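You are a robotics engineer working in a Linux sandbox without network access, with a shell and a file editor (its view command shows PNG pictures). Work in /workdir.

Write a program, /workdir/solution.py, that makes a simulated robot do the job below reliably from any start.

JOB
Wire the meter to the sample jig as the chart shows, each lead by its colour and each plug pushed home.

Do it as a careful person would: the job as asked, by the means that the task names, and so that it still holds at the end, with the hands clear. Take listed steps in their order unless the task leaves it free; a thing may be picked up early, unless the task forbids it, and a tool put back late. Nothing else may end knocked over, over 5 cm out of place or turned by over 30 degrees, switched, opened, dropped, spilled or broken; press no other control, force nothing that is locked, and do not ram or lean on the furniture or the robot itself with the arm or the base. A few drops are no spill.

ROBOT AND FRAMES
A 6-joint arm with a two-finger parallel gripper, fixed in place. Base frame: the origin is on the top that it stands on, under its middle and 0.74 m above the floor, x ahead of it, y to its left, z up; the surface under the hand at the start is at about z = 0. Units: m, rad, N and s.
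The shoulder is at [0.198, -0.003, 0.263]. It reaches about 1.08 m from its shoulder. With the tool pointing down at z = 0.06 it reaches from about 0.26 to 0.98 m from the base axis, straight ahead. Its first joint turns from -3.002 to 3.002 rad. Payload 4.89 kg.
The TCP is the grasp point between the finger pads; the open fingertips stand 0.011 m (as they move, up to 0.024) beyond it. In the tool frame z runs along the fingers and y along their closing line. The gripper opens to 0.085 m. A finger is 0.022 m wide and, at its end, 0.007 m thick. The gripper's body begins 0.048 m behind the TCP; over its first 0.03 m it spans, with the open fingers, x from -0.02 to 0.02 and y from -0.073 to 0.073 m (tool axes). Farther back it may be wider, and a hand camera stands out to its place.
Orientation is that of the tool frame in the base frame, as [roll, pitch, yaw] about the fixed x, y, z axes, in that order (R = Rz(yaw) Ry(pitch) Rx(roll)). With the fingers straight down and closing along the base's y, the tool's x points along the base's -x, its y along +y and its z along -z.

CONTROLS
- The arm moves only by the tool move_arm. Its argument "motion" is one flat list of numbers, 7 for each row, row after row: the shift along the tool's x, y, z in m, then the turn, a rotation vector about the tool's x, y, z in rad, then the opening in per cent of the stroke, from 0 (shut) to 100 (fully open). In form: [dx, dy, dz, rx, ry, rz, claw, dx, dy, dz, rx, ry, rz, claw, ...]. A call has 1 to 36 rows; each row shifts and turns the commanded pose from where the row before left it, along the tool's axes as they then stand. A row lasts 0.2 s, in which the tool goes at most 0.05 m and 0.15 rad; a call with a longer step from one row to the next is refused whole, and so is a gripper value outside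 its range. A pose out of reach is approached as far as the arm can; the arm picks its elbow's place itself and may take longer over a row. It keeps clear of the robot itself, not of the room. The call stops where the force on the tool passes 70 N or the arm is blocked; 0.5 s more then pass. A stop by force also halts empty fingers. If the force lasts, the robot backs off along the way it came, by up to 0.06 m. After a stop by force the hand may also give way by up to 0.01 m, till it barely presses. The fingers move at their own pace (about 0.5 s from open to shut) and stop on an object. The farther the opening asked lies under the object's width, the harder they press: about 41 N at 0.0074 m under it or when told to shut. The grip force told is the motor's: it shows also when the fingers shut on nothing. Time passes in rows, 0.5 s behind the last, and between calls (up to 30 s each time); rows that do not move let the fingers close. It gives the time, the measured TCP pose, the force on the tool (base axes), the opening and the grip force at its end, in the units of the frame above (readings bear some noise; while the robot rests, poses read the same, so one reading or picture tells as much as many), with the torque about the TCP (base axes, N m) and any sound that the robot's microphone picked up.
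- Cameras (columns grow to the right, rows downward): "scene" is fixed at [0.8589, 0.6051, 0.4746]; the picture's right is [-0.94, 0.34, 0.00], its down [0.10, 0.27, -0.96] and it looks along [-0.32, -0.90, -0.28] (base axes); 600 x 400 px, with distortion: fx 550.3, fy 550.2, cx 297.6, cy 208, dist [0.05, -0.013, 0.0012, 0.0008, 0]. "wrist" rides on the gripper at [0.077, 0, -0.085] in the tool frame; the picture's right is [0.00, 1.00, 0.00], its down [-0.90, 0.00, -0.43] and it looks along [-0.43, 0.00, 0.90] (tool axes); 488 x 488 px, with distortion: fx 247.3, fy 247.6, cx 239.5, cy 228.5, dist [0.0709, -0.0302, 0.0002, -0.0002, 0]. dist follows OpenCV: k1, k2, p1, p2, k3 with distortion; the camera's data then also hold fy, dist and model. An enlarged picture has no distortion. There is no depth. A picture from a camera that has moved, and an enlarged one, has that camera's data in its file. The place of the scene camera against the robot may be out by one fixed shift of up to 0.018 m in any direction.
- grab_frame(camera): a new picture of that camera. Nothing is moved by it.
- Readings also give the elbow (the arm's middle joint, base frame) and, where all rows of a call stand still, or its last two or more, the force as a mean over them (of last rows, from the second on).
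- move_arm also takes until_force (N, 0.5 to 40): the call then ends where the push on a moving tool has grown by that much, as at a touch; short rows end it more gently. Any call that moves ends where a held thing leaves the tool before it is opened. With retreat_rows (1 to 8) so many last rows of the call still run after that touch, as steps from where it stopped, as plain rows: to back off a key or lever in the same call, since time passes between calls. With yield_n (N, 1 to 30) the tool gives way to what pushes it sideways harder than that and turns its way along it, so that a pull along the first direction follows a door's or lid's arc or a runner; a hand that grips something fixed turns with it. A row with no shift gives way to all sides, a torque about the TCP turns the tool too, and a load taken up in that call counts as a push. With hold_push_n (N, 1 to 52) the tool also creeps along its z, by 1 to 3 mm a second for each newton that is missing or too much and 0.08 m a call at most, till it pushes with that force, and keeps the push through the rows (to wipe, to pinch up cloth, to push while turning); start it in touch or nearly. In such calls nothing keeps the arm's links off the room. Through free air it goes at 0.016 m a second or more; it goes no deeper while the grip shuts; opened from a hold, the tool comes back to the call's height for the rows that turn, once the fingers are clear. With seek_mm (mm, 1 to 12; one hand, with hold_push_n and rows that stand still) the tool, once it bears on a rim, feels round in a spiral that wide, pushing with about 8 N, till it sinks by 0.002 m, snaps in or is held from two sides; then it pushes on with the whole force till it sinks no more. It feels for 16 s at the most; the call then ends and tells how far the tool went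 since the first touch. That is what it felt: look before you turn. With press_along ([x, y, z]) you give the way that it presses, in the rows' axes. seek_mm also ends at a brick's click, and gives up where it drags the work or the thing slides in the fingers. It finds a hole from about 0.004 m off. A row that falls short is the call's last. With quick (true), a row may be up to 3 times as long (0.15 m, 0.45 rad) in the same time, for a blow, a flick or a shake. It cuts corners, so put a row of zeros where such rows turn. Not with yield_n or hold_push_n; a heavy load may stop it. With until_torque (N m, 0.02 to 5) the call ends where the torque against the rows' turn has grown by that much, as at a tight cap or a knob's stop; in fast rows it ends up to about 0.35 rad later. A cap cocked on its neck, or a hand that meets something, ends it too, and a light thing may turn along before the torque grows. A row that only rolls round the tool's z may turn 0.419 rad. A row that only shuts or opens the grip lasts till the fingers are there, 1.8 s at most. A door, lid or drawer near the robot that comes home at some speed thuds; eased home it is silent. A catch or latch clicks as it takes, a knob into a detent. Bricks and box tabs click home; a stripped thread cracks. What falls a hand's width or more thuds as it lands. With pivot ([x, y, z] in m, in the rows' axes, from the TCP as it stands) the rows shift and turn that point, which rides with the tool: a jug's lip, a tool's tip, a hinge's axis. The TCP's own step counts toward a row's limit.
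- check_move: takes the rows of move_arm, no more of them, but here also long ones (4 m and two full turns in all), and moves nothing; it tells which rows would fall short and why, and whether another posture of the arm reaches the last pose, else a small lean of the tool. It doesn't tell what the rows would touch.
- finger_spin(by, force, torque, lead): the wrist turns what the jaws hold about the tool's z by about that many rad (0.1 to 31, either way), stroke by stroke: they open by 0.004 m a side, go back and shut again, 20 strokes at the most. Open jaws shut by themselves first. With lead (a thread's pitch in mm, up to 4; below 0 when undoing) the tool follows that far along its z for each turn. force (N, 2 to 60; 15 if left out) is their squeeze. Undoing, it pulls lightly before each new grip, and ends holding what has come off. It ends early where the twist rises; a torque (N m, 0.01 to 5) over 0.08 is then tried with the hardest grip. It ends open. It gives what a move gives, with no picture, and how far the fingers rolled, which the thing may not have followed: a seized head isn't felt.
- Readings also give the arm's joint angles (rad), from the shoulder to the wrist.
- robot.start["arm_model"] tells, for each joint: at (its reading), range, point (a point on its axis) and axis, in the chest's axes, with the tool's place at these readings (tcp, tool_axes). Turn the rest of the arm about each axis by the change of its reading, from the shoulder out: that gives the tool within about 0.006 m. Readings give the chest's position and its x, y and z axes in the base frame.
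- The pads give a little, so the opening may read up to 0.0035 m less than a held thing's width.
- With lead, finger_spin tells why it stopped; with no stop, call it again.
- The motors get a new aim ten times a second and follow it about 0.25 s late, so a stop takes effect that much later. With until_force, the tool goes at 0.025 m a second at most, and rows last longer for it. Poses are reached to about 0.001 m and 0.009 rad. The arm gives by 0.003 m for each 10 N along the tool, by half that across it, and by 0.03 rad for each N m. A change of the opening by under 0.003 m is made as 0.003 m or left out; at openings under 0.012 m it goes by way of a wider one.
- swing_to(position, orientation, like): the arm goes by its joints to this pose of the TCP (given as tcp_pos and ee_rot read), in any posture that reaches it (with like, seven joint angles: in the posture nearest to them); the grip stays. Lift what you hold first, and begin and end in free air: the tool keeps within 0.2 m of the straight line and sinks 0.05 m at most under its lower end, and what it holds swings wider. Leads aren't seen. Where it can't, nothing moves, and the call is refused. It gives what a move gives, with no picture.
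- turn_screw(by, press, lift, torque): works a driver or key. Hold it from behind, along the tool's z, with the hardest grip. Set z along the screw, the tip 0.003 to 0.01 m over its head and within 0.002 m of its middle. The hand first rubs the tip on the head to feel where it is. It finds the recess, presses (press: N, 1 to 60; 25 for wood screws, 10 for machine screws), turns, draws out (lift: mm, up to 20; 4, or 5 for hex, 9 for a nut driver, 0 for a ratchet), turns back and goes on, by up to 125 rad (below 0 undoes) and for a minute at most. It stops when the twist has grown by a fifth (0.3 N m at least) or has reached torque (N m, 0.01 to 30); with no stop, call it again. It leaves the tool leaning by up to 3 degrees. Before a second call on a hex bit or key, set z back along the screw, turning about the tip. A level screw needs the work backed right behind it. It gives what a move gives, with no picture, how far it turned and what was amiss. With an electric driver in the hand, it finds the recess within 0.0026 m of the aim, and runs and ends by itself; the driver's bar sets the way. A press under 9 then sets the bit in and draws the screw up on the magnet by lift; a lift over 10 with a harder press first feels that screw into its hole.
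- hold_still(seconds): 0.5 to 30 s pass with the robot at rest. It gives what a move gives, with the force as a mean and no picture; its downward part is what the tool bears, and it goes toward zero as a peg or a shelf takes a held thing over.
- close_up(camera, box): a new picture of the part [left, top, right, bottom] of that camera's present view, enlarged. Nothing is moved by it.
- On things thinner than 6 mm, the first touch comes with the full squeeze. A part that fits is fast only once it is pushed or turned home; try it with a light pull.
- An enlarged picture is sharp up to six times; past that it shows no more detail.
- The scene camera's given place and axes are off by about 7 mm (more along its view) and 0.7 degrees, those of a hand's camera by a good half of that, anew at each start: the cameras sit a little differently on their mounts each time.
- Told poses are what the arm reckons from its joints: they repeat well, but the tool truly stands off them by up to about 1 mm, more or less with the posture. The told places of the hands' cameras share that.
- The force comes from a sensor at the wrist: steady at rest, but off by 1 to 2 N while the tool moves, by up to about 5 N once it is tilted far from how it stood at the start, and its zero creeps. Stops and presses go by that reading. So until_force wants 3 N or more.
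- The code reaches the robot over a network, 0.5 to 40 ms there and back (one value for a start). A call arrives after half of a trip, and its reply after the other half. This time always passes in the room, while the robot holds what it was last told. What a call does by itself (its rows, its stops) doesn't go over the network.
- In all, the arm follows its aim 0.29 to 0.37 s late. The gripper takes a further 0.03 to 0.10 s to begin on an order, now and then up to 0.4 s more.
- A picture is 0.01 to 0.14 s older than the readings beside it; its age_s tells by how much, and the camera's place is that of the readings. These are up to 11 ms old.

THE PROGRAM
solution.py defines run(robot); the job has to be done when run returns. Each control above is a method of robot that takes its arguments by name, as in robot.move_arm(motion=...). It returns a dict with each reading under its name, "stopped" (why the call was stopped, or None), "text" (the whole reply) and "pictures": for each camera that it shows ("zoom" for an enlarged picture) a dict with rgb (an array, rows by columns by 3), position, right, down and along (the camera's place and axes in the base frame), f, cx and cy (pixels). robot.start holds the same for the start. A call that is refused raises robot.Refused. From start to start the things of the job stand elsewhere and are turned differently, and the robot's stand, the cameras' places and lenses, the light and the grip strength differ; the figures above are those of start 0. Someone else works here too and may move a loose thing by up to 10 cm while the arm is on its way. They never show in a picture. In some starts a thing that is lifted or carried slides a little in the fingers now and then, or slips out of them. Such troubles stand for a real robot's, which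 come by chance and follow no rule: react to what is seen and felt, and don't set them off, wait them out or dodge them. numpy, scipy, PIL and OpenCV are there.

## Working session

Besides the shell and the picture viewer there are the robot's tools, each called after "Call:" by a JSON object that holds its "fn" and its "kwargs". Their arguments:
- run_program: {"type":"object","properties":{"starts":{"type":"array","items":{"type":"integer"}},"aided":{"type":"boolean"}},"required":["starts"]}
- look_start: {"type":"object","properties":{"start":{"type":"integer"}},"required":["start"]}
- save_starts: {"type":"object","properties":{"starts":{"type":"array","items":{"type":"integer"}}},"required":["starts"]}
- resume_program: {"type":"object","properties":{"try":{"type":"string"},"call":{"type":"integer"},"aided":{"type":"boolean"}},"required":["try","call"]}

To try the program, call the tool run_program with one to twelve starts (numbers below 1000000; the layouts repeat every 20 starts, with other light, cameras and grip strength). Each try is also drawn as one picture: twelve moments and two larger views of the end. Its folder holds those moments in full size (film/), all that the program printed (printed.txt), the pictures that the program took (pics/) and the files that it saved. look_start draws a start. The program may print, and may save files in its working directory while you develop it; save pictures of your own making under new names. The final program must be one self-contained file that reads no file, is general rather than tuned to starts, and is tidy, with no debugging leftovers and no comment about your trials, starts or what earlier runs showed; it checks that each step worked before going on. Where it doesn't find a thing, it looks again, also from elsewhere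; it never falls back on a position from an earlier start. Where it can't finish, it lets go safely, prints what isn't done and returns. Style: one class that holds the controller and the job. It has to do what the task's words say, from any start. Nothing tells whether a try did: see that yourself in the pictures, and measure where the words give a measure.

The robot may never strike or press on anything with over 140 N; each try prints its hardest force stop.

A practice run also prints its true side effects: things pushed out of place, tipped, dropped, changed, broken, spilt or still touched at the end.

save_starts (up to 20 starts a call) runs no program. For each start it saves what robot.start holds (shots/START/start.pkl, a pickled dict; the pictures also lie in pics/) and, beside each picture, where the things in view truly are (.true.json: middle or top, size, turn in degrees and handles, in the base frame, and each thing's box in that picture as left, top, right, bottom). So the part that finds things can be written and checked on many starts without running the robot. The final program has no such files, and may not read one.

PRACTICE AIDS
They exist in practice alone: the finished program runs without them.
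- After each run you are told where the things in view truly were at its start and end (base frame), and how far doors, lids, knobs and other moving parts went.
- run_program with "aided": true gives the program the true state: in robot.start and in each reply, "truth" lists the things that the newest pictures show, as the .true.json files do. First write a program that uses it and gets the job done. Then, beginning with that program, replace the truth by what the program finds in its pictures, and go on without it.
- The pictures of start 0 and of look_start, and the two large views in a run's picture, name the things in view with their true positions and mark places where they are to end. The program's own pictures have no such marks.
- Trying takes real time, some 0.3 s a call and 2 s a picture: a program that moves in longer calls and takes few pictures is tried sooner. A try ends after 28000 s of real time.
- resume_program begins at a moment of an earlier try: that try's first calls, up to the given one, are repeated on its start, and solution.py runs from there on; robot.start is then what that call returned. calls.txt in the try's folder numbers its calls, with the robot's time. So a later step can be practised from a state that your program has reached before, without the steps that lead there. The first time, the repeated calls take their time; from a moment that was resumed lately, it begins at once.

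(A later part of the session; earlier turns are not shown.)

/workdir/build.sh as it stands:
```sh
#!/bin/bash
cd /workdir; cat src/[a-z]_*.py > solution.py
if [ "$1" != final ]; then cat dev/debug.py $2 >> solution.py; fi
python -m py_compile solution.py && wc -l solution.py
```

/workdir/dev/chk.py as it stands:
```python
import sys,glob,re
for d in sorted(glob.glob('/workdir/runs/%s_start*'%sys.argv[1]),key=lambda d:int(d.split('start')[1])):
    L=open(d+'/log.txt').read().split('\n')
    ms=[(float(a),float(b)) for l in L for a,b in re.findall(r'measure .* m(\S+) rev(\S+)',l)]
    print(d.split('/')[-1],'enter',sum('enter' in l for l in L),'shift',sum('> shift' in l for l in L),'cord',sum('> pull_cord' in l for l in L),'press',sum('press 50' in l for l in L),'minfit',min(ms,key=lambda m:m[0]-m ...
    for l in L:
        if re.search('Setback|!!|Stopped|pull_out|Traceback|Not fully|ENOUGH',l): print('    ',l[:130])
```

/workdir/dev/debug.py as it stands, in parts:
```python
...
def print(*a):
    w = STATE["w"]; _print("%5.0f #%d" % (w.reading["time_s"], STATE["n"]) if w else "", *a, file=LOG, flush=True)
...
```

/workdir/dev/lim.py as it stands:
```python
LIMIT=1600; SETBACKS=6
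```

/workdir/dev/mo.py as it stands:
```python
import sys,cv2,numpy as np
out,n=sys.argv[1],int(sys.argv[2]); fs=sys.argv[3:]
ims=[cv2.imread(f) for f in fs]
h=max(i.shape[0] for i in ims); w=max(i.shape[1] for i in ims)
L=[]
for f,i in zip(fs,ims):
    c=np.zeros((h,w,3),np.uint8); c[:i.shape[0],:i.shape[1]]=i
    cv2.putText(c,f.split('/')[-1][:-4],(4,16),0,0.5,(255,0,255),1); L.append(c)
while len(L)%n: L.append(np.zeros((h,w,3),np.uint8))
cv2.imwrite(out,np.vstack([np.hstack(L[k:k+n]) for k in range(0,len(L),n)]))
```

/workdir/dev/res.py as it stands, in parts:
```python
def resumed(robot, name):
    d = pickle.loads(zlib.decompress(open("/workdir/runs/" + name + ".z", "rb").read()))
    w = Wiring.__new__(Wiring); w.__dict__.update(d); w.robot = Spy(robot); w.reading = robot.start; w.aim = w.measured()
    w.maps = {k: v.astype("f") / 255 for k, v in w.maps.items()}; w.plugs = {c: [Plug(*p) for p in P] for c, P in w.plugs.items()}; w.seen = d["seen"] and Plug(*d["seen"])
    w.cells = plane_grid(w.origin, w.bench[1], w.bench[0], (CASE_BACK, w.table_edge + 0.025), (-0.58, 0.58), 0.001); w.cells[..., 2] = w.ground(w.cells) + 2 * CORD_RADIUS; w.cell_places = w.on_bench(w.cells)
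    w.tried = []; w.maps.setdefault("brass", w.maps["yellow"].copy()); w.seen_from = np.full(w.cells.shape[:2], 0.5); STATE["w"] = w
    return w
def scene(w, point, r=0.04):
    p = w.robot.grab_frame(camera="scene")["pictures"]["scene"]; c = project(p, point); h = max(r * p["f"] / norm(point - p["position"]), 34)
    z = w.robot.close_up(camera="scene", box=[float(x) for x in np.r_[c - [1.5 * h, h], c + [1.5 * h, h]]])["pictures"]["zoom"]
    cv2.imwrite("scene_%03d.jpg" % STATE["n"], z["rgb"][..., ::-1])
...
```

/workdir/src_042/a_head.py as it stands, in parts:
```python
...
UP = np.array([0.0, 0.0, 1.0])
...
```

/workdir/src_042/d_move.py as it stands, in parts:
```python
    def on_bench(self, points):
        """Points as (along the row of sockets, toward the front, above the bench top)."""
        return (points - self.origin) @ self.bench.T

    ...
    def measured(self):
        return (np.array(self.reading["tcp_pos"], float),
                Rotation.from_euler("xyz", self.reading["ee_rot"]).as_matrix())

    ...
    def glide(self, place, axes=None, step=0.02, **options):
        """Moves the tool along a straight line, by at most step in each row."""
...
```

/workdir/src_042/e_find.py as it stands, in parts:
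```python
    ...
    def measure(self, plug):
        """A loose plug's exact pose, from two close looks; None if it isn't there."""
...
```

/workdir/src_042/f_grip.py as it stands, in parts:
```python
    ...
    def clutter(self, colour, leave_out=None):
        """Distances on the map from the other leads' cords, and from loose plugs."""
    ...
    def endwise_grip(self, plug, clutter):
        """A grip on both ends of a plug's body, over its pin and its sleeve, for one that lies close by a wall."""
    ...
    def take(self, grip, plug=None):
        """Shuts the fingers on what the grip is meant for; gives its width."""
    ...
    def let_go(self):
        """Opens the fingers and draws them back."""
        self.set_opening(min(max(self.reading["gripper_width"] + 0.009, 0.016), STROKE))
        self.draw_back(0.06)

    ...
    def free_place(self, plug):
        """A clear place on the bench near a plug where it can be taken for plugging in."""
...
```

Call:
{"fn": "run_program", "kwargs": {"starts": [182,124,123,125,126,128,129,132,134,136,137,138]}}

```text
start 182: the program ran to its end; ended at 1276 s after 841 calls; force stops 0; side effects: none; picture: runs/042_start182/film.png
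truly, at the start (base frame, m): red lead middle [0.574, -0.362, 0.003]; red plug middle [0.613, -0.612, 0.006], turned 166.0 degrees; red plug middle [0.522, -0.109, 0.006], turned -1.0 degrees; yellow lead middle [0.567, -0.462, 0.004]; yellow plug middle [0.568, -0.727, 0.006], turned -180.0 degrees; yellow plug middle [0.572, -0.199, 0.006], turned 12.0 degrees; blue lead middle [0.624, -0.506, 0.002]; blue plug middle [0.587, -0.761, 0.006], turned -173.0 degrees; blue plug middle [0.612, -0.272, 0.006], turned 41.0 degrees; black lead middle [0.464, -0.549, 0.003]; black plug middle [0.434, -0.815, 0.007], turned -24.0 degrees; black plug middle [0.494, -0.283, 0.007], turned 178.0 degrees; green lead middle [0.442, -0.401, 0.003]; green plug middle [0.479, -0.664, 0.007], turned -164.0 degrees; green plug middle [0.428, -0.134, 0.006], turned 2.0 degrees
truly, at the end (base frame, m): red lead middle [0.402, -0.529, 0.059]; red plug middle [0.38, -0.69, 0.062], turned 128.0 degrees; red plug middle [0.38, -0.39, 0.062], turned 2.0 degrees; yellow lead middle [0.362, -0.518, 0.088]; yellow plug middle [0.38, -0.645, 0.062], turned -115.0 degrees; yellow plug middle [0.38, -0.345, 0.062], turned -15.0 degrees; blue lead middle [0.316, -0.429, 0.09]; blue plug middle [0.38, -0.6, 0.062], turned 177.0 degrees; blue plug middle [0.38, -0.255, 0.062], turned -9.0 degrees; black lead middle [0.39, -0.407, 0.085]; black plug middle [0.38, -0.555, 0.062], turned 180.0 degrees; black plug middle [0.38, -0.21, 0.062], turned -63.0 degrees; green lead middle [0.4, -0.394, 0.063]; green plug middle [0.38, -0.51, 0.062], turned -118.0 degrees; green plug middle [0.38, -0.3, 0.062], turned -9.0 degrees
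seated 10 real 2255 {'red': 0, 'yellow': 0, 'blue': 0, 'green': 0, 'black': 0}

start 124: the program ran to its end; ended at 1085 s after 715 calls; force stops 0; side effects: none; picture: runs/042_start124/film.png
truly, at the start (base frame, m): red lead middle [0.559, -0.532, 0.003]; red plug middle [0.542, -0.799, 0.007], turned -12.0 degrees; red plug middle [0.575, -0.264, 0.007], turned -119.0 degrees; yellow lead middle [0.396, -0.395, 0.026]; yellow plug middle [0.434, -0.637, 0.006], turned 31.0 degrees; yellow plug middle [0.435, -0.143, 0.006], turned -2.0 degrees; blue lead middle [0.404, -0.549, 0.004]; blue plug middle [0.373, -0.81, 0.006], turned -7.0 degrees; blue plug middle [0.52, -0.321, 0.007], turned 132.0 degrees; black lead middle [0.456, -0.472, 0.004]; black plug middle [0.457, -0.738, 0.006], turned 5.0 degrees; black plug middle [0.465, -0.205, 0.006], turned 179.0 degrees; green lead middle [0.443, -0.585, 0.003]; green plug middle [0.487, -0.849, 0.007], turned -163.0 degrees; green plug middle [0.395, -0.322, 0.007], turned -170.0 degrees; wiring chart middle [0.037, -0.607, 0.133], turned 101.0 degrees
truly, at the end (base frame, m): red lead middle [0.293, -0.616, 0.093]; red plug middle [0.33, -0.74, 0.062], turned -133.0 degrees; red plug middle [0.33, -0.44, 0.062], turned -2.0 degrees; yellow lead middle [0.325, -0.502, 0.075]; yellow plug middle [0.33, -0.695, 0.062], turned -63.0 degrees; yellow plug middle [0.33, -0.395, 0.062], turned -10.0 degrees; blue lead middle [0.302, -0.494, 0.1]; blue plug middle [0.33, -0.65, 0.062], turned 169.0 degrees; blue plug middle [0.33, -0.305, 0.062], turned 28.0 degrees; black lead middle [0.313, -0.452, 0.119]; black plug middle [0.33, -0.605, 0.062], turned -148.0 degrees; black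 plug middle [0.33, -0.26, 0.062], turned 6.0 degrees; green lead middle [0.353, -0.509, 0.075]; green plug middle [0.33, -0.56, 0.062], turned -179.0 degrees; green plug middle [0.33, -0.35, 0.062], turned -56.0 degrees
seated 10 real 1811 {'red': 0, 'yellow': 0, 'blue': 0, 'green': 0, 'black': 0}

start 123: the program ran to its end; ended at 993 s after 655 calls; force stops 0; side effects: none; picture: runs/042_start123/film.png
truly, at the start (base frame, m): red lead middle [0.519, -0.426, 0.003]; red plug middle [0.514, -0.694, 0.006], turned 179.0 degrees; red plug middle [0.526, -0.158, 0.006], turned -1.0 degrees; yellow lead middle [0.473, -0.365, 0.003]; yellow plug middle [0.468, -0.633, 0.006], turned -2.0 degrees; yellow plug middle [0.477, -0.097, 0.006], turned 180.0 degrees; blue lead middle [0.436, -0.466, 0.005]; blue plug middle [0.387, -0.727, 0.006], turned 179.0 degrees; blue plug middle [0.54, -0.221, 0.006], turned -32.0 degrees; black lead middle [0.391, -0.367, 0.003]; black plug middle [0.403, -0.633, 0.007], turned 178.0 degrees; black plug middle [0.406, -0.101, 0.007], turned 171.0 degrees; green lead middle [0.362, -0.359, 0.003]; green plug middle [0.352, -0.627, 0.007], turned -178.0 degrees; green plug middle [0.372, -0.091, 0.007], turned -121.0 degrees; wiring chart middle [-0.027, -0.445, 0.133], turned 76.0 degrees
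truly, at the end (base frame, m): red lead middle [0.298, -0.499, 0.094]; red plug middle [0.28, -0.64, 0.062], turned -132.0 degrees; red plug middle [0.28, -0.34, 0.062], turned 0.0 degrees; yellow lead middle [0.257, -0.431, 0.086]; yellow plug middle [0.28, -0.595, 0.062], turned -150.0 degrees; yellow plug middle [0.28, -0.295, 0.062], turned 6.0 degrees; blue lead middle [0.306, -0.37, 0.066]; blue plug middle [0.28, -0.55, 0.062], turned -174.0 degrees; blue plug middle [0.28, -0.205, 0.062], turned -8.0 degrees; black lead middle [0.28, -0.321, 0.109]; black plug middle [0.28, -0.505, 0.062], turned -178.0 degrees; black plug middle [0.28, -0.16, 0.062], turned -71.0 degrees; green lead middle [0.224, -0.316, 0.098]; green plug middle [0.28, -0.46, 0.062], turned 169.0 degrees; green plug middle [0.28, -0.25, 0.062], turned -24.0 degrees
seated 10 real 1680 {'red': 0, 'yellow': 0, 'blue': 0, 'green': 0, 'black': 0}

start 125: the program ran to its end; ended at 996 s after 668 calls; force stops 0; side effects: none; picture: runs/042_start125/film.png
truly, at the start (base frame, m): red lead middle [0.517, -0.543, 0.003]; red plug middle [0.524, -0.811, 0.007], turned -1.0 degrees; red plug middle [0.51, -0.275, 0.007], turned -169.0 degrees; yellow lead middle [0.554, -0.509, 0.003]; yellow plug middle [0.555, -0.777, 0.006], turned 0.0 degrees; yellow plug middle [0.553, -0.241, 0.006], turned -179.0 degrees; blue lead middle [0.536, -0.415, 0.003]; blue plug middle [0.583, -0.675, 0.006], turned 25.0 degrees; blue plug middle [0.528, -0.148, 0.007], turned -179.0 degrees; black lead middle [0.489, -0.423, 0.003]; black plug middle [0.486, -0.691, 0.007], turned -173.0 degrees; black plug middle [0.492, -0.155, 0.007], turned -177.0 degrees; green lead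 middle [0.456, -0.512, 0.003]; green plug middle [0.427, -0.778, 0.007], turned 168.0 degrees; green plug middle [0.473, -0.244, 0.007], turned -19.0 degrees
truly, at the end (base frame, m): red lead middle [0.354, -0.515, 0.09]; red plug middle [0.38, -0.69, 0.062], turned -172.0 degrees; red plug middle [0.38, -0.39, 0.062], turned -65.0 degrees; yellow lead middle [0.41, -0.483, 0.073]; yellow plug middle [0.38, -0.645, 0.062], turned 179.0 degrees; yellow plug middle [0.38, -0.345, 0.062], turned -43.0 degrees; blue lead middle [0.383, -0.435, 0.094]; blue plug middle [0.38, -0.6, 0.062], turned -152.0 degrees; blue plug middle [0.38, -0.255, 0.062], turned 20.0 degrees; black lead middle [0.319, -0.377, 0.125]; black plug middle [0.38, -0.555, 0.062], turned -178.0 degrees; black plug middle [0.38, -0.21, 0.062], turned -49.0 degrees; green lead middle [0.401, -0.463, 0.073]; green plug middle [0.38, -0.51, 0.062], turned -177.0 degrees; green plug middle [0.38, -0.3, 0.062], turned -43.0 degrees
seated 10 real 1652 {'red': 0, 'yellow': 0, 'blue': 0, 'green': 0, 'black': 0}

start 126: the program ran to its end; ended at 974 s after 666 calls; force stops 0; side effects: none; picture: runs/042_start126/film.png
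truly, at the start (base frame, m): red lead middle [0.592, -0.413, 0.003]; red plug middle [0.588, -0.681, 0.007], turned -13.0 degrees; red plug middle [0.596, -0.145, 0.007], turned -100.0 degrees; yellow lead middle [0.577, -0.328, 0.003]; yellow plug middle [0.566, -0.596, 0.006], turned -3.0 degrees; yellow plug middle [0.587, -0.06, 0.006], turned 178.0 degrees; blue lead middle [0.538, -0.306, 0.003]; blue plug middle [0.551, -0.573, 0.006], turned 5.0 degrees; blue plug middle [0.538, -0.038, 0.006], turned 180.0 degrees; black lead middle [0.503, -0.331, 0.003]; black plug middle [0.501, -0.594, 0.007], turned 6.0 degrees; black plug middle [0.506, -0.067, 0.007], turned -177.0 degrees; green lead middle [0.508, -0.439, 0.004]; green plug middle [0.55, -0.702, 0.006], turned 13.0 degrees; green plug middle [0.46, -0.179, 0.006], turned -178.0 degrees
truly, at the end (base frame, m): red lead middle [0.363, -0.466, 0.096]; red plug middle [0.38, -0.59, 0.062], turned -135.0 degrees; red plug middle [0.38, -0.29, 0.062], turned 2.0 degrees; yellow lead middle [0.37, -0.419, 0.086]; yellow plug middle [0.38, -0.545, 0.062], turned -151.0 degrees; yellow plug middle [0.38, -0.245, 0.062], turned 10.0 degrees; blue lead middle [0.4, -0.333, 0.085]; blue plug middle [0.38, -0.5, 0.062], turned -122.0 degrees; blue plug middle [0.38, -0.155, 0.062], turned 2.0 degrees; black lead middle [0.316, -0.278, 0.118]; black plug middle [0.38, -0.455, 0.062], turned -178.0 degrees; black plug middle [0.38, -0.11, 0.062], turned -42.0 degrees; green lead middle [0.334, -0.33, 0.092]; green plug middle [0.38, -0.41, 0.062], turned 165.0 degrees; green plug middle [0.38, -0.2, 0.062], turned 20.0 degrees
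seated 10 real 1524 {'red': 0, 'yellow': 0, 'blue': 0, 'green': 0, 'black': 0}

start 128: the program ran to its end; ended at 925 s after 639 calls; force stops 0; side effects: none; picture: runs/042_start128/film.png
truly, at the start (base frame, m): red lead middle [0.507, -0.527, 0.003]; red plug middle [0.499, -0.795, 0.007], turned -10.0 degrees; red plug middle [0.515, -0.259, 0.007], turned -117.0 degrees; yellow lead middle [0.462, -0.474, 0.003]; yellow plug middle [0.462, -0.742, 0.006], turned -1.0 degrees; yellow plug middle [0.462, -0.206, 0.006], turned -179.0 degrees; blue lead middle [0.399, -0.412, 0.003]; blue plug middle [0.406, -0.68, 0.006], turned 1.0 degrees; blue plug middle [0.392, -0.144, 0.006], turned -178.0 degrees; black lead middle [0.358, -0.578, 0.003]; black plug middle [0.344, -0.841, 0.007], turned 8.0 degrees; black plug middle [0.383, -0.314, 0.007], turned 177.0 degrees; green lead middle [0.348, -0.48, 0.004]; green plug middle [0.38, -0.742, 0.006], turned -163.0 degrees; green plug middle [0.356, -0.214, 0.006], turned 2.0 degrees; wiring chart middle [-0.029, -0.547, 0.133], turned 86.0 degrees
truly, at the end (base frame, m): red lead middle [0.279, -0.607, 0.098]; red plug middle [0.28, -0.74, 0.062], turned -131.0 degrees; red plug middle [0.28, -0.44, 0.062], turned 1.0 degrees; yellow lead middle [0.207, -0.553, 0.095]; yellow plug middle [0.28, -0.695, 0.062], turned -153.0 degrees; yellow plug middle [0.28, -0.395, 0.062], turned 7.0 degrees; blue lead middle [0.214, -0.484, 0.095]; blue plug middle [0.28, -0.65, 0.062], turned -150.0 degrees; blue plug middle [0.28, -0.305, 0.062], turned 10.0 degrees; black lead middle [0.287, -0.459, 0.094]; black plug middle [0.28, -0.605, 0.062], turned -180.0 degrees; black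 plug middle [0.28, -0.26, 0.062], turned 53.0 degrees; green lead middle [0.279, -0.493, 0.09]; green plug middle [0.28, -0.56, 0.062], turned -127.0 degrees; green plug middle [0.28, -0.35, 0.062], turned 3.0 degrees
seated 10 real 1599 {'red': 0, 'yellow': 0, 'blue': 0, 'green': 0, 'black': 0}

start 129: the program ran to its end; ended at 1011 s after 671 calls; force stops 0; side effects: none; picture: runs/042_start129/film.png
truly, at the start (base frame, m): red lead middle [0.549, -0.559, 0.003]; red plug middle [0.558, -0.827, 0.007], turned -7.0 degrees; red plug middle [0.539, -0.291, 0.007], turned -133.0 degrees; yellow lead middle [0.528, -0.487, 0.003]; yellow plug middle [0.528, -0.755, 0.006], turned -1.0 degrees; yellow plug middle [0.528, -0.219, 0.006], turned -179.0 degrees; blue lead middle [0.466, -0.565, 0.003]; blue plug middle [0.467, -0.833, 0.006], turned 0.0 degrees; blue plug middle [0.464, -0.297, 0.006], turned -179.0 degrees; black lead middle [0.436, -0.457, 0.003]; black plug middle [0.436, -0.725, 0.007], turned -173.0 degrees; black plug middle [0.436, -0.189, 0.007], turned -177.0 degrees; green lead middle [0.41, -0.556, 0.003]; green plug middle [0.415, -0.824, 0.007], turned -176.0 degrees; green plug middle [0.405, -0.288, 0.007], turned -38.0 degrees; wiring chart middle [0.011, -0.489, 0.133], turned 99.0 degrees
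truly, at the end (base frame, m): red lead middle [0.333, -0.61, 0.096]; red plug middle [0.33, -0.74, 0.062], turned -118.0 degrees; red plug middle [0.33, -0.44, 0.062], turned -1.0 degrees; yellow lead middle [0.255, -0.557, 0.101]; yellow plug middle [0.33, -0.695, 0.062], turned -152.0 degrees; yellow plug middle [0.33, -0.395, 0.062], turned 8.0 degrees; blue lead middle [0.351, -0.467, 0.062]; blue plug middle [0.33, -0.65, 0.062], turned 169.0 degrees; blue plug middle [0.33, -0.305, 0.062], turned 17.0 degrees; black lead middle [0.327, -0.424, 0.095]; black plug middle [0.33, -0.605, 0.062], turned 179.0 degrees; black plug middle [0.33, -0.26, 0.062], turned -67.0 degrees; green lead middle [0.351, -0.513, 0.077]; green plug middle [0.33, -0.56, 0.062], turned -179.0 degrees; green plug middle [0.33, -0.35, 0.062], turned -56.0 degrees
seated 10 real 1786 {'red': 0, 'yellow': 0, 'blue': 0, 'green': 0, 'black': 0}

start 132: the program ran to its end; ended at 1453 s after 944 calls; force stops 0; side effects: none; picture: runs/042_start132/film.png
truly, at the start (base frame, m): red lead middle [0.529, -0.534, 0.003]; red plug middle [0.508, -0.801, 0.007], turned -18.0 degrees; red plug middle [0.551, -0.267, 0.007], turned -84.0 degrees; yellow lead middle [0.522, -0.414, 0.003]; yellow plug middle [0.514, -0.681, 0.006], turned -3.0 degrees; yellow plug middle [0.53, -0.146, 0.006], turned 179.0 degrees; blue lead middle [0.481, -0.417, 0.003]; blue plug middle [0.469, -0.685, 0.006], turned -3.0 degrees; blue plug middle [0.493, -0.15, 0.006], turned 178.0 degrees; black lead middle [0.448, -0.549, 0.005]; black plug middle [0.416, -0.784, 0.006], turned 26.0 degrees; black plug middle [0.425, -0.328, 0.006], turned -138.0 degrees; green lead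 middle [0.417, -0.472, 0.003]; green plug middle [0.436, -0.739, 0.007], turned 180.0 degrees; green plug middle [0.398, -0.204, 0.007], turned 0.0 degrees; wiring chart middle [0.059, -0.559, 0.133], turned 93.0 degrees
truly, at the end (base frame, m): red lead middle [0.262, -0.551, 0.102]; red plug middle [0.33, -0.69, 0.062], turned -125.0 degrees; red plug middle [0.33, -0.39, 0.062], turned 1.0 degrees; yellow lead middle [0.352, -0.502, 0.055]; yellow plug middle [0.33, -0.645, 0.062], turned -179.0 degrees; yellow plug middle [0.33, -0.345, 0.062], turned 10.0 degrees; blue lead middle [0.314, -0.437, 0.089]; blue plug middle [0.33, -0.6, 0.062], turned -137.0 degrees; blue plug middle [0.33, -0.255, 0.062], turned 11.0 degrees; black lead middle [0.335, -0.35, 0.093]; black plug middle [0.33, -0.555, 0.062], turned -159.0 degrees; black plug middle [0.33, -0.21, 0.062], turned -27.0 degrees; green lead middle [0.337, -0.416, 0.07]; green plug middle [0.33, -0.51, 0.062], turned -173.0 degrees; green plug middle [0.33, -0.3, 0.062], turned 34.0 degrees
seated 10 real 2388 {'red': 0, 'yellow': 0, 'blue': 0, 'green': 0, 'black': 1}

start 134: the program ran to its end; ended at 987 s after 668 calls; force stops 0; side effects: none; picture: runs/042_start134/film.png
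truly, at the start (base frame, m): red lead middle [0.596, -0.504, 0.003]; red plug middle [0.589, -0.772, 0.007], turned -10.0 degrees; red plug middle [0.602, -0.236, 0.007], turned -117.0 degrees; yellow lead middle [0.555, -0.435, 0.003]; yellow plug middle [0.555, -0.703, 0.006], turned -1.0 degrees; yellow plug middle [0.555, -0.167, 0.006], turned -179.0 degrees; blue lead middle [0.521, -0.45, 0.003]; blue plug middle [0.521, -0.718, 0.006], turned -1.0 degrees; blue plug middle [0.521, -0.182, 0.006], turned -179.0 degrees; black lead middle [0.504, -0.558, 0.003]; black plug middle [0.502, -0.827, 0.007], turned -175.0 degrees; black plug middle [0.511, -0.29, 0.007], turned 179.0 degrees; green lead middle [0.472, -0.449, 0.003]; green plug middle [0.473, -0.717, 0.007], turned -176.0 degrees; green plug middle [0.469, -0.181, 0.007], turned -35.0 degrees; wiring chart middle [0.067, -0.424, 0.133], turned 77.0 degrees
truly, at the end (base frame, m): red lead middle [0.365, -0.562, 0.09]; red plug middle [0.38, -0.69, 0.062], turned -118.0 degrees; red plug middle [0.38, -0.39, 0.062], turned -3.0 degrees; yellow lead middle [0.306, -0.503, 0.091]; yellow plug middle [0.38, -0.645, 0.062], turned -151.0 degrees; yellow plug middle [0.38, -0.345, 0.062], turned 8.0 degrees; blue lead middle [0.411, -0.426, 0.085]; blue plug middle [0.38, -0.6, 0.062], turned 174.0 degrees; blue plug middle [0.38, -0.255, 0.062], turned -60.0 degrees; black lead middle [0.403, -0.406, 0.076]; black plug middle [0.38, -0.555, 0.062], turned -178.0 degrees; black plug middle [0.38, -0.21, 0.062], turned -92.0 degrees; green lead middle [0.39, -0.416, 0.06]; green plug middle [0.38, -0.51, 0.062], turned 180.0 degrees; green plug middle [0.38, -0.3, 0.062], turned 85.0 degrees
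seated 10 real 1778 {'red': 0, 'yellow': 0, 'blue': 0, 'green': 0, 'black': 0}

start 136: the program ran to its end; ended at 1015 s after 682 calls; force stops 0; side effects: none; picture: runs/042_start136/film.png
truly, at the start (base frame, m): red lead middle [0.613, -0.476, 0.003]; red plug middle [0.605, -0.744, 0.007], turned -10.0 degrees; red plug middle [0.62, -0.208, 0.007], turned -117.0 degrees; yellow lead middle [0.511, -0.342, 0.004]; yellow plug middle [0.555, -0.605, 0.006], turned 6.0 degrees; yellow plug middle [0.477, -0.078, 0.006], turned -172.0 degrees; blue lead middle [0.433, -0.358, 0.003]; blue plug middle [0.432, -0.626, 0.006], turned -1.0 degrees; blue plug middle [0.433, -0.09, 0.006], turned -179.0 degrees; black lead middle [0.517, -0.422, 0.003]; black plug middle [0.507, -0.68, 0.007], turned -171.0 degrees; black plug middle [0.532, -0.171, 0.007], turned 20.0 degrees; green lead middle [0.468, -0.556, 0.003]; green plug middle [0.489, -0.823, 0.007], turned -172.0 degrees; green plug middle [0.447, -0.289, 0.007], turned -4.0 degrees
truly, at the end (base frame, m): red lead middle [0.366, -0.559, 0.098]; red plug middle [0.38, -0.69, 0.062], turned -119.0 degrees; red plug middle [0.38, -0.39, 0.062], turned 2.0 degrees; yellow lead middle [0.371, -0.46, 0.072]; yellow plug middle [0.38, -0.645, 0.062], turned -17.0 degrees; yellow plug middle [0.38, -0.345, 0.062], turned 3.0 degrees; blue lead middle [0.386, -0.401, 0.096]; blue plug middle [0.38, -0.6, 0.062], turned 113.0 degrees; blue plug middle [0.38, -0.255, 0.062], turned 1.0 degrees; black lead middle [0.374, -0.376, 0.099]; black plug middle [0.38, -0.555, 0.062], turned -175.0 degrees; black plug middle [0.38, -0.21, 0.062], turned -46.0 degrees; green lead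 middle [0.4, -0.459, 0.075]; green plug middle [0.38, -0.51, 0.062], turned -177.0 degrees; green plug middle [0.38, -0.3, 0.062], turned -56.0 degrees
seated 10 real 1701 {'red': 0, 'yellow': 0, 'blue': 0, 'green': 0, 'black': 0}

start 137: the program ran to its end; ended at 1082 s after 719 calls; force stops 0; side effects: none; picture: runs/042_start137/film.png
truly, at the start (base frame, m): red lead middle [0.607, -0.478, 0.003]; red plug middle [0.615, -0.746, 0.007], turned -7.0 degrees; red plug middle [0.599, -0.21, 0.007], turned -114.0 degrees; yellow lead middle [0.553, -0.276, 0.003]; yellow plug middle [0.549, -0.544, 0.006], turned -1.0 degrees; yellow plug middle [0.555, -0.008, 0.006], turned 180.0 degrees; blue lead middle [0.518, -0.462, 0.003]; blue plug middle [0.504, -0.729, 0.006], turned -3.0 degrees; blue plug middle [0.531, -0.194, 0.006], turned 178.0 degrees; black lead middle [0.454, -0.427, 0.003]; black plug middle [0.412, -0.692, 0.006], turned -18.0 degrees; black plug middle [0.489, -0.162, 0.006], turned 171.0 degrees; green lead middle [0.48, -0.33, 0.003]; green plug middle [0.446, -0.596, 0.007], turned -180.0 degrees; green plug middle [0.515, -0.064, 0.007], turned -154.0 degrees
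truly, at the end (base frame, m): red lead middle [0.342, -0.42, 0.1]; red plug middle [0.38, -0.59, 0.062], turned -177.0 degrees; red plug middle [0.38, -0.29, 0.062], turned -62.0 degrees; yellow lead middle [0.402, -0.402, 0.056]; yellow plug middle [0.38, -0.545, 0.062], turned 134.0 degrees; yellow plug middle [0.38, -0.245, 0.062], turned 10.0 degrees; blue lead middle [0.321, -0.338, 0.095]; blue plug middle [0.38, -0.5, 0.062], turned 177.0 degrees; blue plug middle [0.38, -0.155, 0.062], turned 37.0 degrees; black lead middle [0.389, -0.31, 0.087]; black plug middle [0.38, -0.455, 0.062], turned -179.0 degrees; black plug middle [0.38, -0.11, 0.062], turned -114.0 degrees; green lead middle [0.35, -0.323, 0.094]; green plug middle [0.38, -0.41, 0.062], turned -177.0 degrees; green plug middle [0.38, -0.2, 0.062], turned -19.0 degrees
seated 10 real 2010 {'red': 0, 'yellow': 0, 'blue': 0, 'green': 0, 'black': 0}

start 138: the program ran to its end; ended at 932 s after 633 calls; force stops 0; side effects: none; picture: runs/042_start138/film.png
truly, at the start (base frame, m): red lead middle [0.502, -0.58, 0.003]; red plug middle [0.454, -0.841, 0.006], turned 2.0 degrees; red plug middle [0.523, -0.316, 0.006], turned -174.0 degrees; yellow lead middle [0.553, -0.473, 0.003]; yellow plug middle [0.56, -0.741, 0.006], turned 1.0 degrees; yellow plug middle [0.545, -0.205, 0.006], turned -176.0 degrees; blue lead middle [0.487, -0.498, 0.004]; blue plug middle [0.516, -0.762, 0.006], turned -171.0 degrees; blue plug middle [0.487, -0.232, 0.006], turned 2.0 degrees; black lead middle [0.406, -0.414, 0.004]; black plug middle [0.424, -0.68, 0.006], turned -3.0 degrees; black plug middle [0.391, -0.148, 0.006], turned -175.0 degrees; green lead middle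 [0.419, -0.538, 0.003]; green plug middle [0.392, -0.796, 0.007], turned -170.0 degrees; green plug middle [0.418, -0.284, 0.006], turned 22.0 degrees; wiring chart middle [0.006, -0.468, 0.133], turned 81.0 degrees
truly, at the end (base frame, m): red lead middle [0.324, -0.608, 0.095]; red plug middle [0.33, -0.74, 0.062], turned -100.0 degrees; red plug middle [0.33, -0.44, 0.062], turned 2.0 degrees; yellow lead middle [0.263, -0.565, 0.094]; yellow plug middle [0.33, -0.695, 0.062], turned -157.0 degrees; yellow plug middle [0.33, -0.395, 0.062], turned 9.0 degrees; blue lead middle [0.339, -0.473, 0.086]; blue plug middle [0.33, -0.65, 0.062], turned -177.0 degrees; blue plug middle [0.33, -0.305, 0.062], turned -60.0 degrees; black lead middle [0.267, -0.44, 0.108]; black plug middle [0.33, -0.605, 0.062], turned -134.0 degrees; black plug middle [0.33, -0.26, 0.062], turned 10.0 degrees; green lead middle [0.347, -0.495, 0.083]; green plug middle [0.33, -0.56, 0.062], turned -111.0 degrees; green plug middle [0.33, -0.35, 0.062], turned -2.0 degrees
seated 10 real 1552 {'red': 0, 'yellow': 0, 'blue': 0, 'green': 0, 'black': 0}
```

```bash
cd /workdir && python dev/chk.py 042; cat > dev/x11.py <<'E'
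def experiment(robot):
    w = resumed(robot, "038_start142/state_663"); w.opening = 0.021
    p = w.seen; g = w.endwise_grip(p, w.clutter(p.colour, p)); goal = w.free_place(p)
    say = lambda t: print(t, w.reading["wrist_force"], w.reading["gripper_width"], w.reading["stopped"], np.round(w.on_bench(w.measured()[0]) * 1000, 1))
    w.take(g, p); say("taken"); scene(w, p.middle, 0.04)
    w.glide(w.aim[0] + 0.003 * UP); say("eased"); scene(w, p.middle, 0.04)
    w.glide(w.aim[0] + goal.middle - p.middle, step=0.004, until_force=6); say("slid"); scene(w, p.middle, 0.04)
    w.let_go(); scene(w, p.middle, 0.04)
    w.measure(goal)
E
./build.sh dev "dev/lim.py dev/res.py dev/x11.py"
```

```text
042_start123 enter 10 shift 1 cord 0 press 10 minfit (0.67, 0.51)
042_start124 enter 10 shift 3 cord 0 press 10 minfit (0.67, 0.51)
042_start125 enter 10 shift 2 cord 0 press 10 minfit (0.67, 0.57)
042_start126 enter 10 shift 2 cord 0 press 10 minfit (0.69, 0.52)
042_start128 enter 11 shift 0 cord 0 press 10 minfit (0.68, 0.53)
042_start129 enter 10 shift 1 cord 0 press 12 minfit (0.7, 0.55)
042_start132 enter 11 shift 6 cord 2 press 13 minfit (0.67, 0.52)
       654 #443 !! ['stopped in row 3: the held thing left the tool; the commanded pose is now the measured one']
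       655 #443 Setback: the black plug slipped out.
       856 #572 pull_out True 
042_start134 enter 11 shift 0 cord 0 press 11 minfit (0.68, 0.54)
       823 #559 !! ['heard: pop']
       832 #565 pull_out True 
042_start136 enter 10 shift 2 cord 0 press 10 minfit (0.69, 0.54)
042_start137 enter 12 shift 1 cord 0 press 10 minfit (0.68, 0.54)
042_start138 enter 10 shift 1 cord 0 press 10 minfit (0.69, 0.53)
042_start182 enter 12 shift 4 cord 0 press 10 minfit (0.7, 0.54)
1719 solution.py
```

Call:
{"fn": "resume_program", "kwargs": {"try": "038_start142", "call": 663}}

```text
start 142: the program ran to its end; ended at 1030 s after 24 calls; force stops 0; side effects: none; picture: runs/043_start142/film.png
truly, at the start (base frame, m): red lead middle [0.574, -0.362, 0.003]; red plug middle [0.613, -0.612, 0.006], turned 166.0 degrees; red plug middle [0.522, -0.109, 0.006], turned -1.0 degrees; yellow lead middle [0.567, -0.462, 0.004]; yellow plug middle [0.568, -0.727, 0.006], turned -180.0 degrees; yellow plug middle [0.572, -0.199, 0.006], turned 12.0 degrees; blue lead middle [0.624, -0.506, 0.002]; blue plug middle [0.587, -0.761, 0.006], turned -173.0 degrees; blue plug middle [0.612, -0.272, 0.006], turned 41.0 degrees; black lead middle [0.464, -0.549, 0.003]; black plug middle [0.434, -0.815, 0.007], turned -24.0 degrees; black plug middle [0.494, -0.283, 0.007], turned 178.0 degrees; green lead middle [0.442, -0.401, 0.003]; green plug middle [0.479, -0.664, 0.007], turned -164.0 degrees; green plug middle [0.428, -0.134, 0.006], turned 2.0 degrees
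truly, at the end (base frame, m): red lead middle [0.398, -0.525, 0.068]; red plug middle [0.38, -0.69, 0.062], turned 124.0 degrees; red plug middle [0.38, -0.39, 0.062], turned 5.0 degrees; yellow lead middle [0.372, -0.52, 0.085]; yellow plug middle [0.38, -0.645, 0.062], turned -115.0 degrees; yellow plug middle [0.38, -0.345, 0.062], turned -14.0 degrees; blue lead middle [0.315, -0.429, 0.089]; blue plug middle [0.38, -0.6, 0.062], turned 172.0 degrees; blue plug middle [0.38, -0.255, 0.062], turned -9.0 degrees; black lead middle [0.391, -0.405, 0.083]; black plug middle [0.38, -0.555, 0.062], turned -174.0 degrees; black plug middle [0.38, -0.21, 0.062], turned -58.0 degrees; green lead middle [0.401, -0.404, 0.067]; green plug middle [0.463, -0.631, 0.006], turned 9.0 degrees; green plug middle [0.38, -0.3, 0.062], turned -52.0 degrees
```

```bash
cd /workdir && cut -c1-200 runs/043_start142/log.txt; python dev/mo.py /tmp/m.jpg 2 runs/043_start142/scene_*.jpg; grep -E "press|pull_out|enter" runs/042_start134/log.txt | sed -n '41,54p' | cut -c1-100;  grep -E "press|pull_out|enter" runs/042_start129/log.txt | awk '{print $2,$3,$4,$6,$NF}' | paste -sd' ' | cut -c1-1500; grep -E "^ *[0-9]+ #(4[3-9][0-9]|5[0-9][0-9]) " runs/042_start132/log.txt | cut -c1-130
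```

```text
 1001 #0 free_place green([-193  115    6] h180 p0) 
 1014 #6 take 0.0296 
 1014 #6 taken [0.0, 1.8, 4.8] 0.0296 None [-178.6   85.2   33.6]
 1014 #9 !! ['stopped in row 1: the held thing left the tool; the commanded pose is now the measured one']
 1015 #9 eased [0.8, 0.1, -0.4] 0.0272 stopped in row 1: the held thing left the tool; the commanded pose is now the measured one [-179.5   85.3   37. ]
 1018 #12 slid [0.5, 0.2, 0.9] 0.0272 None [-179.2  117.1   37.4]
 1030 #24 measure None m0.00 rev0.00
  797 #538 enter 0.0111 
  802 #542 press 5 0.0096 4.2 [-0.6, -2.3, 2.2] False
  805 #544 press 32 0.007 1.8 [-2.3, 0.6, 32.4] True
  807 #545 press 50 0.007 1.3 [-1.8, 6.7, 51.3] True
  808 #546 press 3 0.007 3.1 [-2.8, -3.2, 4.7] True
  816 #553 press 5 0.0096 3.4 [-1.0, -1.9, 3.5] True
  832 #565 pull_out True 
  866 #586 enter 0.0107 
  871 #590 press 5 0.0096 4.4 [-0.2, -2.3, 1.3] False
  874 #592 press 32 0.0078 0.0 [1.5, 2.2, 32.0] True
  876 #593 press 50 0.0078 -0.3 [0.9, 7.4, 51.3] True
  878 #594 press 3 0.0078 -0.3 [-0.7, -1.4, 4.6] True
  948 #642 enter 0.0100 
  953 #646 press 5 0.0096 5.9 [-0.4, -2.6, -1.1] False
#74 enter 0.0114  0.0114 #78 press 5 8.2 False #80 press 32 3.6 True #81 press 50 2.6 True #82 press 3 2.4 True #130 enter 0.0089  0.0089 #134 press 5 10.3 False #136 press 32 4.9 True #137 press 50 4.0 True #138 press 3 4.2 True #142 press 5 3.7 True #144 press 32 3.5 True #145 press 50 3.1 True #146 press 3 3.2 True #150 press 5 1.9 True #152 press 32 1.9 True #153 press 50 1.7 True #154 press 3 1.7 True #202 enter 0.0155  0.0155 #206 press 5 0.1 True #208 press 32 -0.3 True #209 press 50 -0.4 True #210 press 3 -0.4 True #258 enter 0.0103  0.0103 #262 press 5 8.5 False #264 press 32 2.8 True #265 press 50 -0.1 True #266 press 3 -0.2 True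 #318 enter 0.0121  0.0121 #322 press 5 6.3 False #324 press 32 1.9 True #325 press 50 -0.3 True #326 press 3 -0.1 True #372 enter 0.0120  0.0120 #376 press 5 8.1 False #378 press 32 2.5 True #379 press 50 -0.1 True #380 press 3 -0.1 True #428 enter 0.0121  0.0121 #432 press 5 7.4 False #434 press 32 3.8 True #435 press 50 2.9 True #436 press 3 3.0 True #484 enter 0.0093  0.0093 #488 press 5 9.7 False #490 press 32 4.3 True #491 press 50 -0.5 True #492 press 3 -0.5 True #581 enter 0.0108  0.0108 #585 press 5 7.8 False #587 press 32 3.6 True #588 press 50 -0.3 True #589 press 3 -0.2 True #645 enter 0.0096  0.0096 #649 press 5 9.4 False #651 press 32 3.4 True #652 press 50 -0.2 True #653 press 3 -0.3 True
  635 #430 survey {'bla': (2, 0), 'gre': (2, 1)}
  635 #430 next_plug (black([197  51   6] h0 p0), 9) 
  642 #436 measure black([196  55   6] h-7 p0) m0.40 rev0.15
  642 #436 > shift_plug (black([196  55   6] h-7 p0), grip(c1.00 [182  63  32] o37.0)) 
  642 #436 free_place black([204 115   6] h0 p0) 
  654 #442 take 0.0296 
  654 #442 in_hand held(black f=[ -6.3 -15.6  26.5] tilt=-126.2) 
  654 #443 !! ['stopped in row 3: the held thing left the tool; the commanded pose is now the measured one']
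  655 #443 Setback: the black plug slipped out.
  682 #461 survey {'bla': (2, 0), 'gre': (2, 1)}
  682 #461 next_plug (black([193  51   6] h0 p0), 9) 
  691 #467 measure black([193  55   6] h-8 p0) m0.41 rev0.16
  691 #467 > pull_cord (black([193  55   6] h-8 p0), grip(c2.41 [19 89 25] o19.3)) 
  701 #472 take 0.0031 
  741 #494 survey {'bla': (2, 0), 'gre': (2, 1)}
  741 #494 next_plug (green([-356   89    6] h-160 p0), 4) 
  750 #500 measure green([-357   90    6] h-162 p0) m0.71 rev0.49
  750 #500 > plug_in (green([-357   90    6] h-162 p0), grip(c1.04 [-331  100   27] o26.9)) {'socket': 4}
  754 #503 top 4 None
  764 #509 take 0.0133 
  764 #509 in_hand held(green f=[-8.8  0.  34.2] tilt=54.8) 
  771 #513 sight_held held(green f=[-7.7  1.9 35.4] tilt=52.7) m0.71
  774 #516 ring 4 None
  774 #517 sight_held held(green f=[-7.9  1.8 35.2] tilt=53.7) m0.71
  790 #523 enter 0.0092 
  795 #527 press 5 0.0097 6.2 [-0.4, -0.2, 2.9] False
  798 #529 press 32 0.0074 5.8 [0.4, 7.7, 31.7] False
  800 #530 press 50 0.0074 5.8 [-2.2, 11.9, 50.0] False
  802 #531 press 3 0.0074 5.8 [-1.2, 1.1, 2.5] False
  810 #538 press 5 0.0105 5.7 [-1.1, 1.3, 7.4] False
  813 #540 press 32 0.0074 5.2 [-1.3, 8.0, 32.4] False
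  814 #541 press 50 0.0074 5.1 [-1.8, 12.1, 50.7] False
  816 #542 press 3 0.0074 5.3 [-0.7, 1.3, 3.4] False
  824 #549 press 5 0.0101 5.7 [-1.2, 0.5, 6.4] False
  827 #551 press 32 0.0074 5.3 [-1.0, 9.9, 32.2] False
  829 #552 press 50 0.0074 4.9 [-2.2, 11.8, 49.8] False
  831 #553 press 3 0.0074 4.9 [-0.8, 1.0, 3.4] False
  839 #560 press 5 0.0105 5.0 [-0.9, 0.6, 8.2] False
  856 #572 pull_out True 
  859 #575 sight_held held(green f=[-7.5  1.6 35.9] tilt=51.7) m0.72
  862 #578 ring 4 None
  862 #579 sight_held held(green f=[-7.5  1.5 35.7] tilt=52.9) m0.73
  885 #590 sight_held held(green f=[-7.3  1.7 35.6] tilt=52.9) m0.71
  890 #593 enter 0.0103 
  895 #597 press 5 0.0097 4.2 [-1.4, -1.2, -1.3] False
  898 #599 press 32 0.007 -0.7 [-0.7, 6.4, 33.6] True
```

View /tmp/m.jpg

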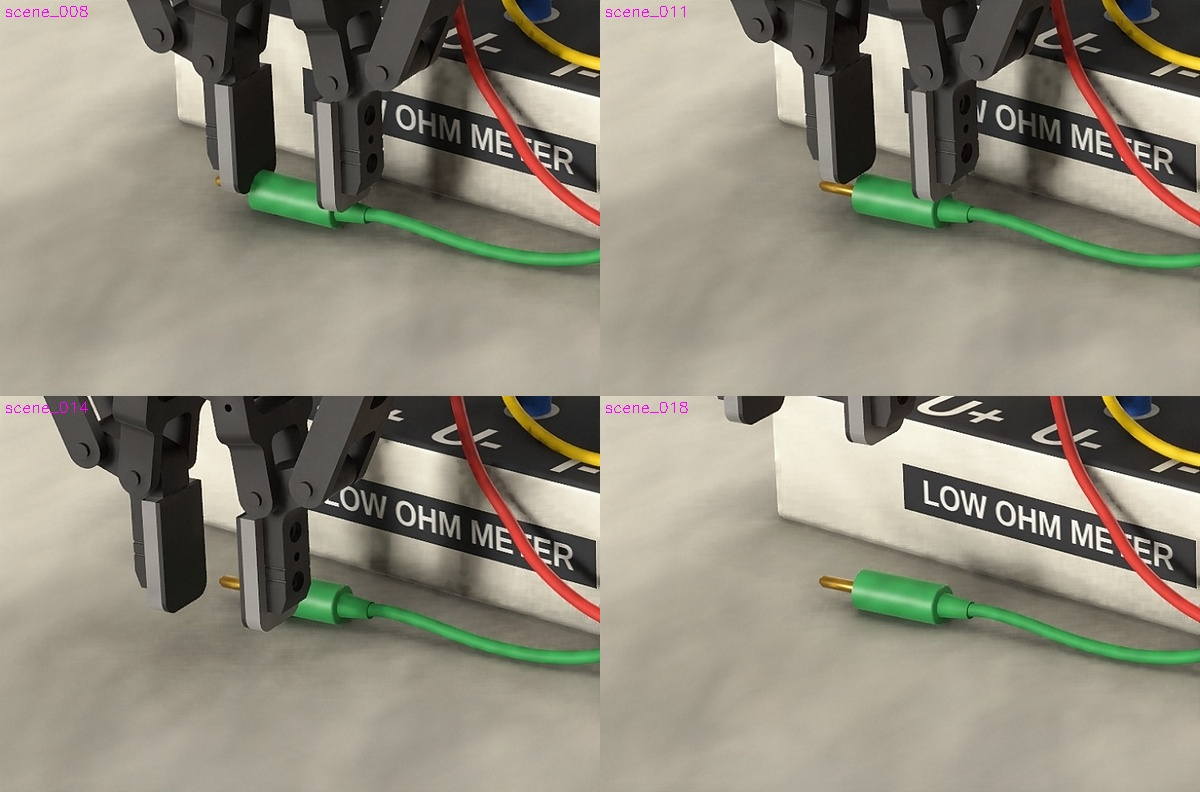

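```bash
cd /workdir && sed -i '/say("eased")/d; s/until_force=6/until_force=15/' dev/x11.py && ./build.sh dev "dev/lim.py dev/res.py dev/x11.py"
```

```text
1718 solution.py
```

Call:
{"fn": "resume_program", "kwargs": {"try": "038_start142", "call": 663}}

```text
start 142: the program ran to its end; ended at 1027 s after 21 calls; force stops 0; side effects: none; picture: runs/044_start142/film.png
truly, at the start (base frame, m): red lead middle [0.574, -0.362, 0.003]; red plug middle [0.613, -0.612, 0.006], turned 166.0 degrees; red plug middle [0.522, -0.109, 0.006], turned -1.0 degrees; yellow lead middle [0.567, -0.462, 0.004]; yellow plug middle [0.568, -0.727, 0.006], turned -180.0 degrees; yellow plug middle [0.572, -0.199, 0.006], turned 12.0 degrees; blue lead middle [0.624, -0.506, 0.002]; blue plug middle [0.587, -0.761, 0.006], turned -173.0 degrees; blue plug middle [0.612, -0.272, 0.006], turned 41.0 degrees; black lead middle [0.464, -0.549, 0.003]; black plug middle [0.434, -0.815, 0.007], turned -24.0 degrees; black plug middle [0.494, -0.283, 0.007], turned 178.0 degrees; green lead middle [0.442, -0.401, 0.003]; green plug middle [0.479, -0.664, 0.007], turned -164.0 degrees; green plug middle [0.428, -0.134, 0.006], turned 2.0 degrees
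truly, at the end (base frame, m): red lead middle [0.398, -0.525, 0.068]; red plug middle [0.38, -0.69, 0.062], turned 124.0 degrees; red plug middle [0.38, -0.39, 0.062], turned 5.0 degrees; yellow lead middle [0.372, -0.52, 0.085]; yellow plug middle [0.38, -0.645, 0.062], turned -115.0 degrees; yellow plug middle [0.38, -0.345, 0.062], turned -14.0 degrees; blue lead middle [0.315, -0.429, 0.089]; blue plug middle [0.38, -0.6, 0.062], turned 172.0 degrees; blue plug middle [0.38, -0.255, 0.062], turned -9.0 degrees; black lead middle [0.391, -0.406, 0.083]; black plug middle [0.38, -0.555, 0.062], turned -174.0 degrees; black plug middle [0.38, -0.21, 0.062], turned -58.0 degrees; green lead middle [0.401, -0.405, 0.067]; green plug middle [0.467, -0.633, 0.006], turned 12.0 degrees; green plug middle [0.38, -0.3, 0.062], turned -52.0 degrees
```

```bash
cd /workdir && cut -c1-200 runs/044_start142/log.txt; python dev/mo.py /tmp/m.jpg 3 runs/044_start142/scene_*.jpg
```

```text
 1001 #0 free_place green([-193  115    6] h180 p0) 
 1014 #6 take 0.0296 
 1014 #6 taken [1.6, -0.5, 4.1] 0.0296 None [-179.    84.9   34.4]
 1014 #9 !! ['stopped in row 4: the held thing left the tool; the commanded pose is now the measured one']
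 1015 #9 slid [0.7, 0.2, 0.1] 0.034 stopped in row 4: the held thing left the tool; the commanded pose is now the measured one [-179.6   92.9   35.8]
 1028 #21 measure None m0.00 rev0.00
```

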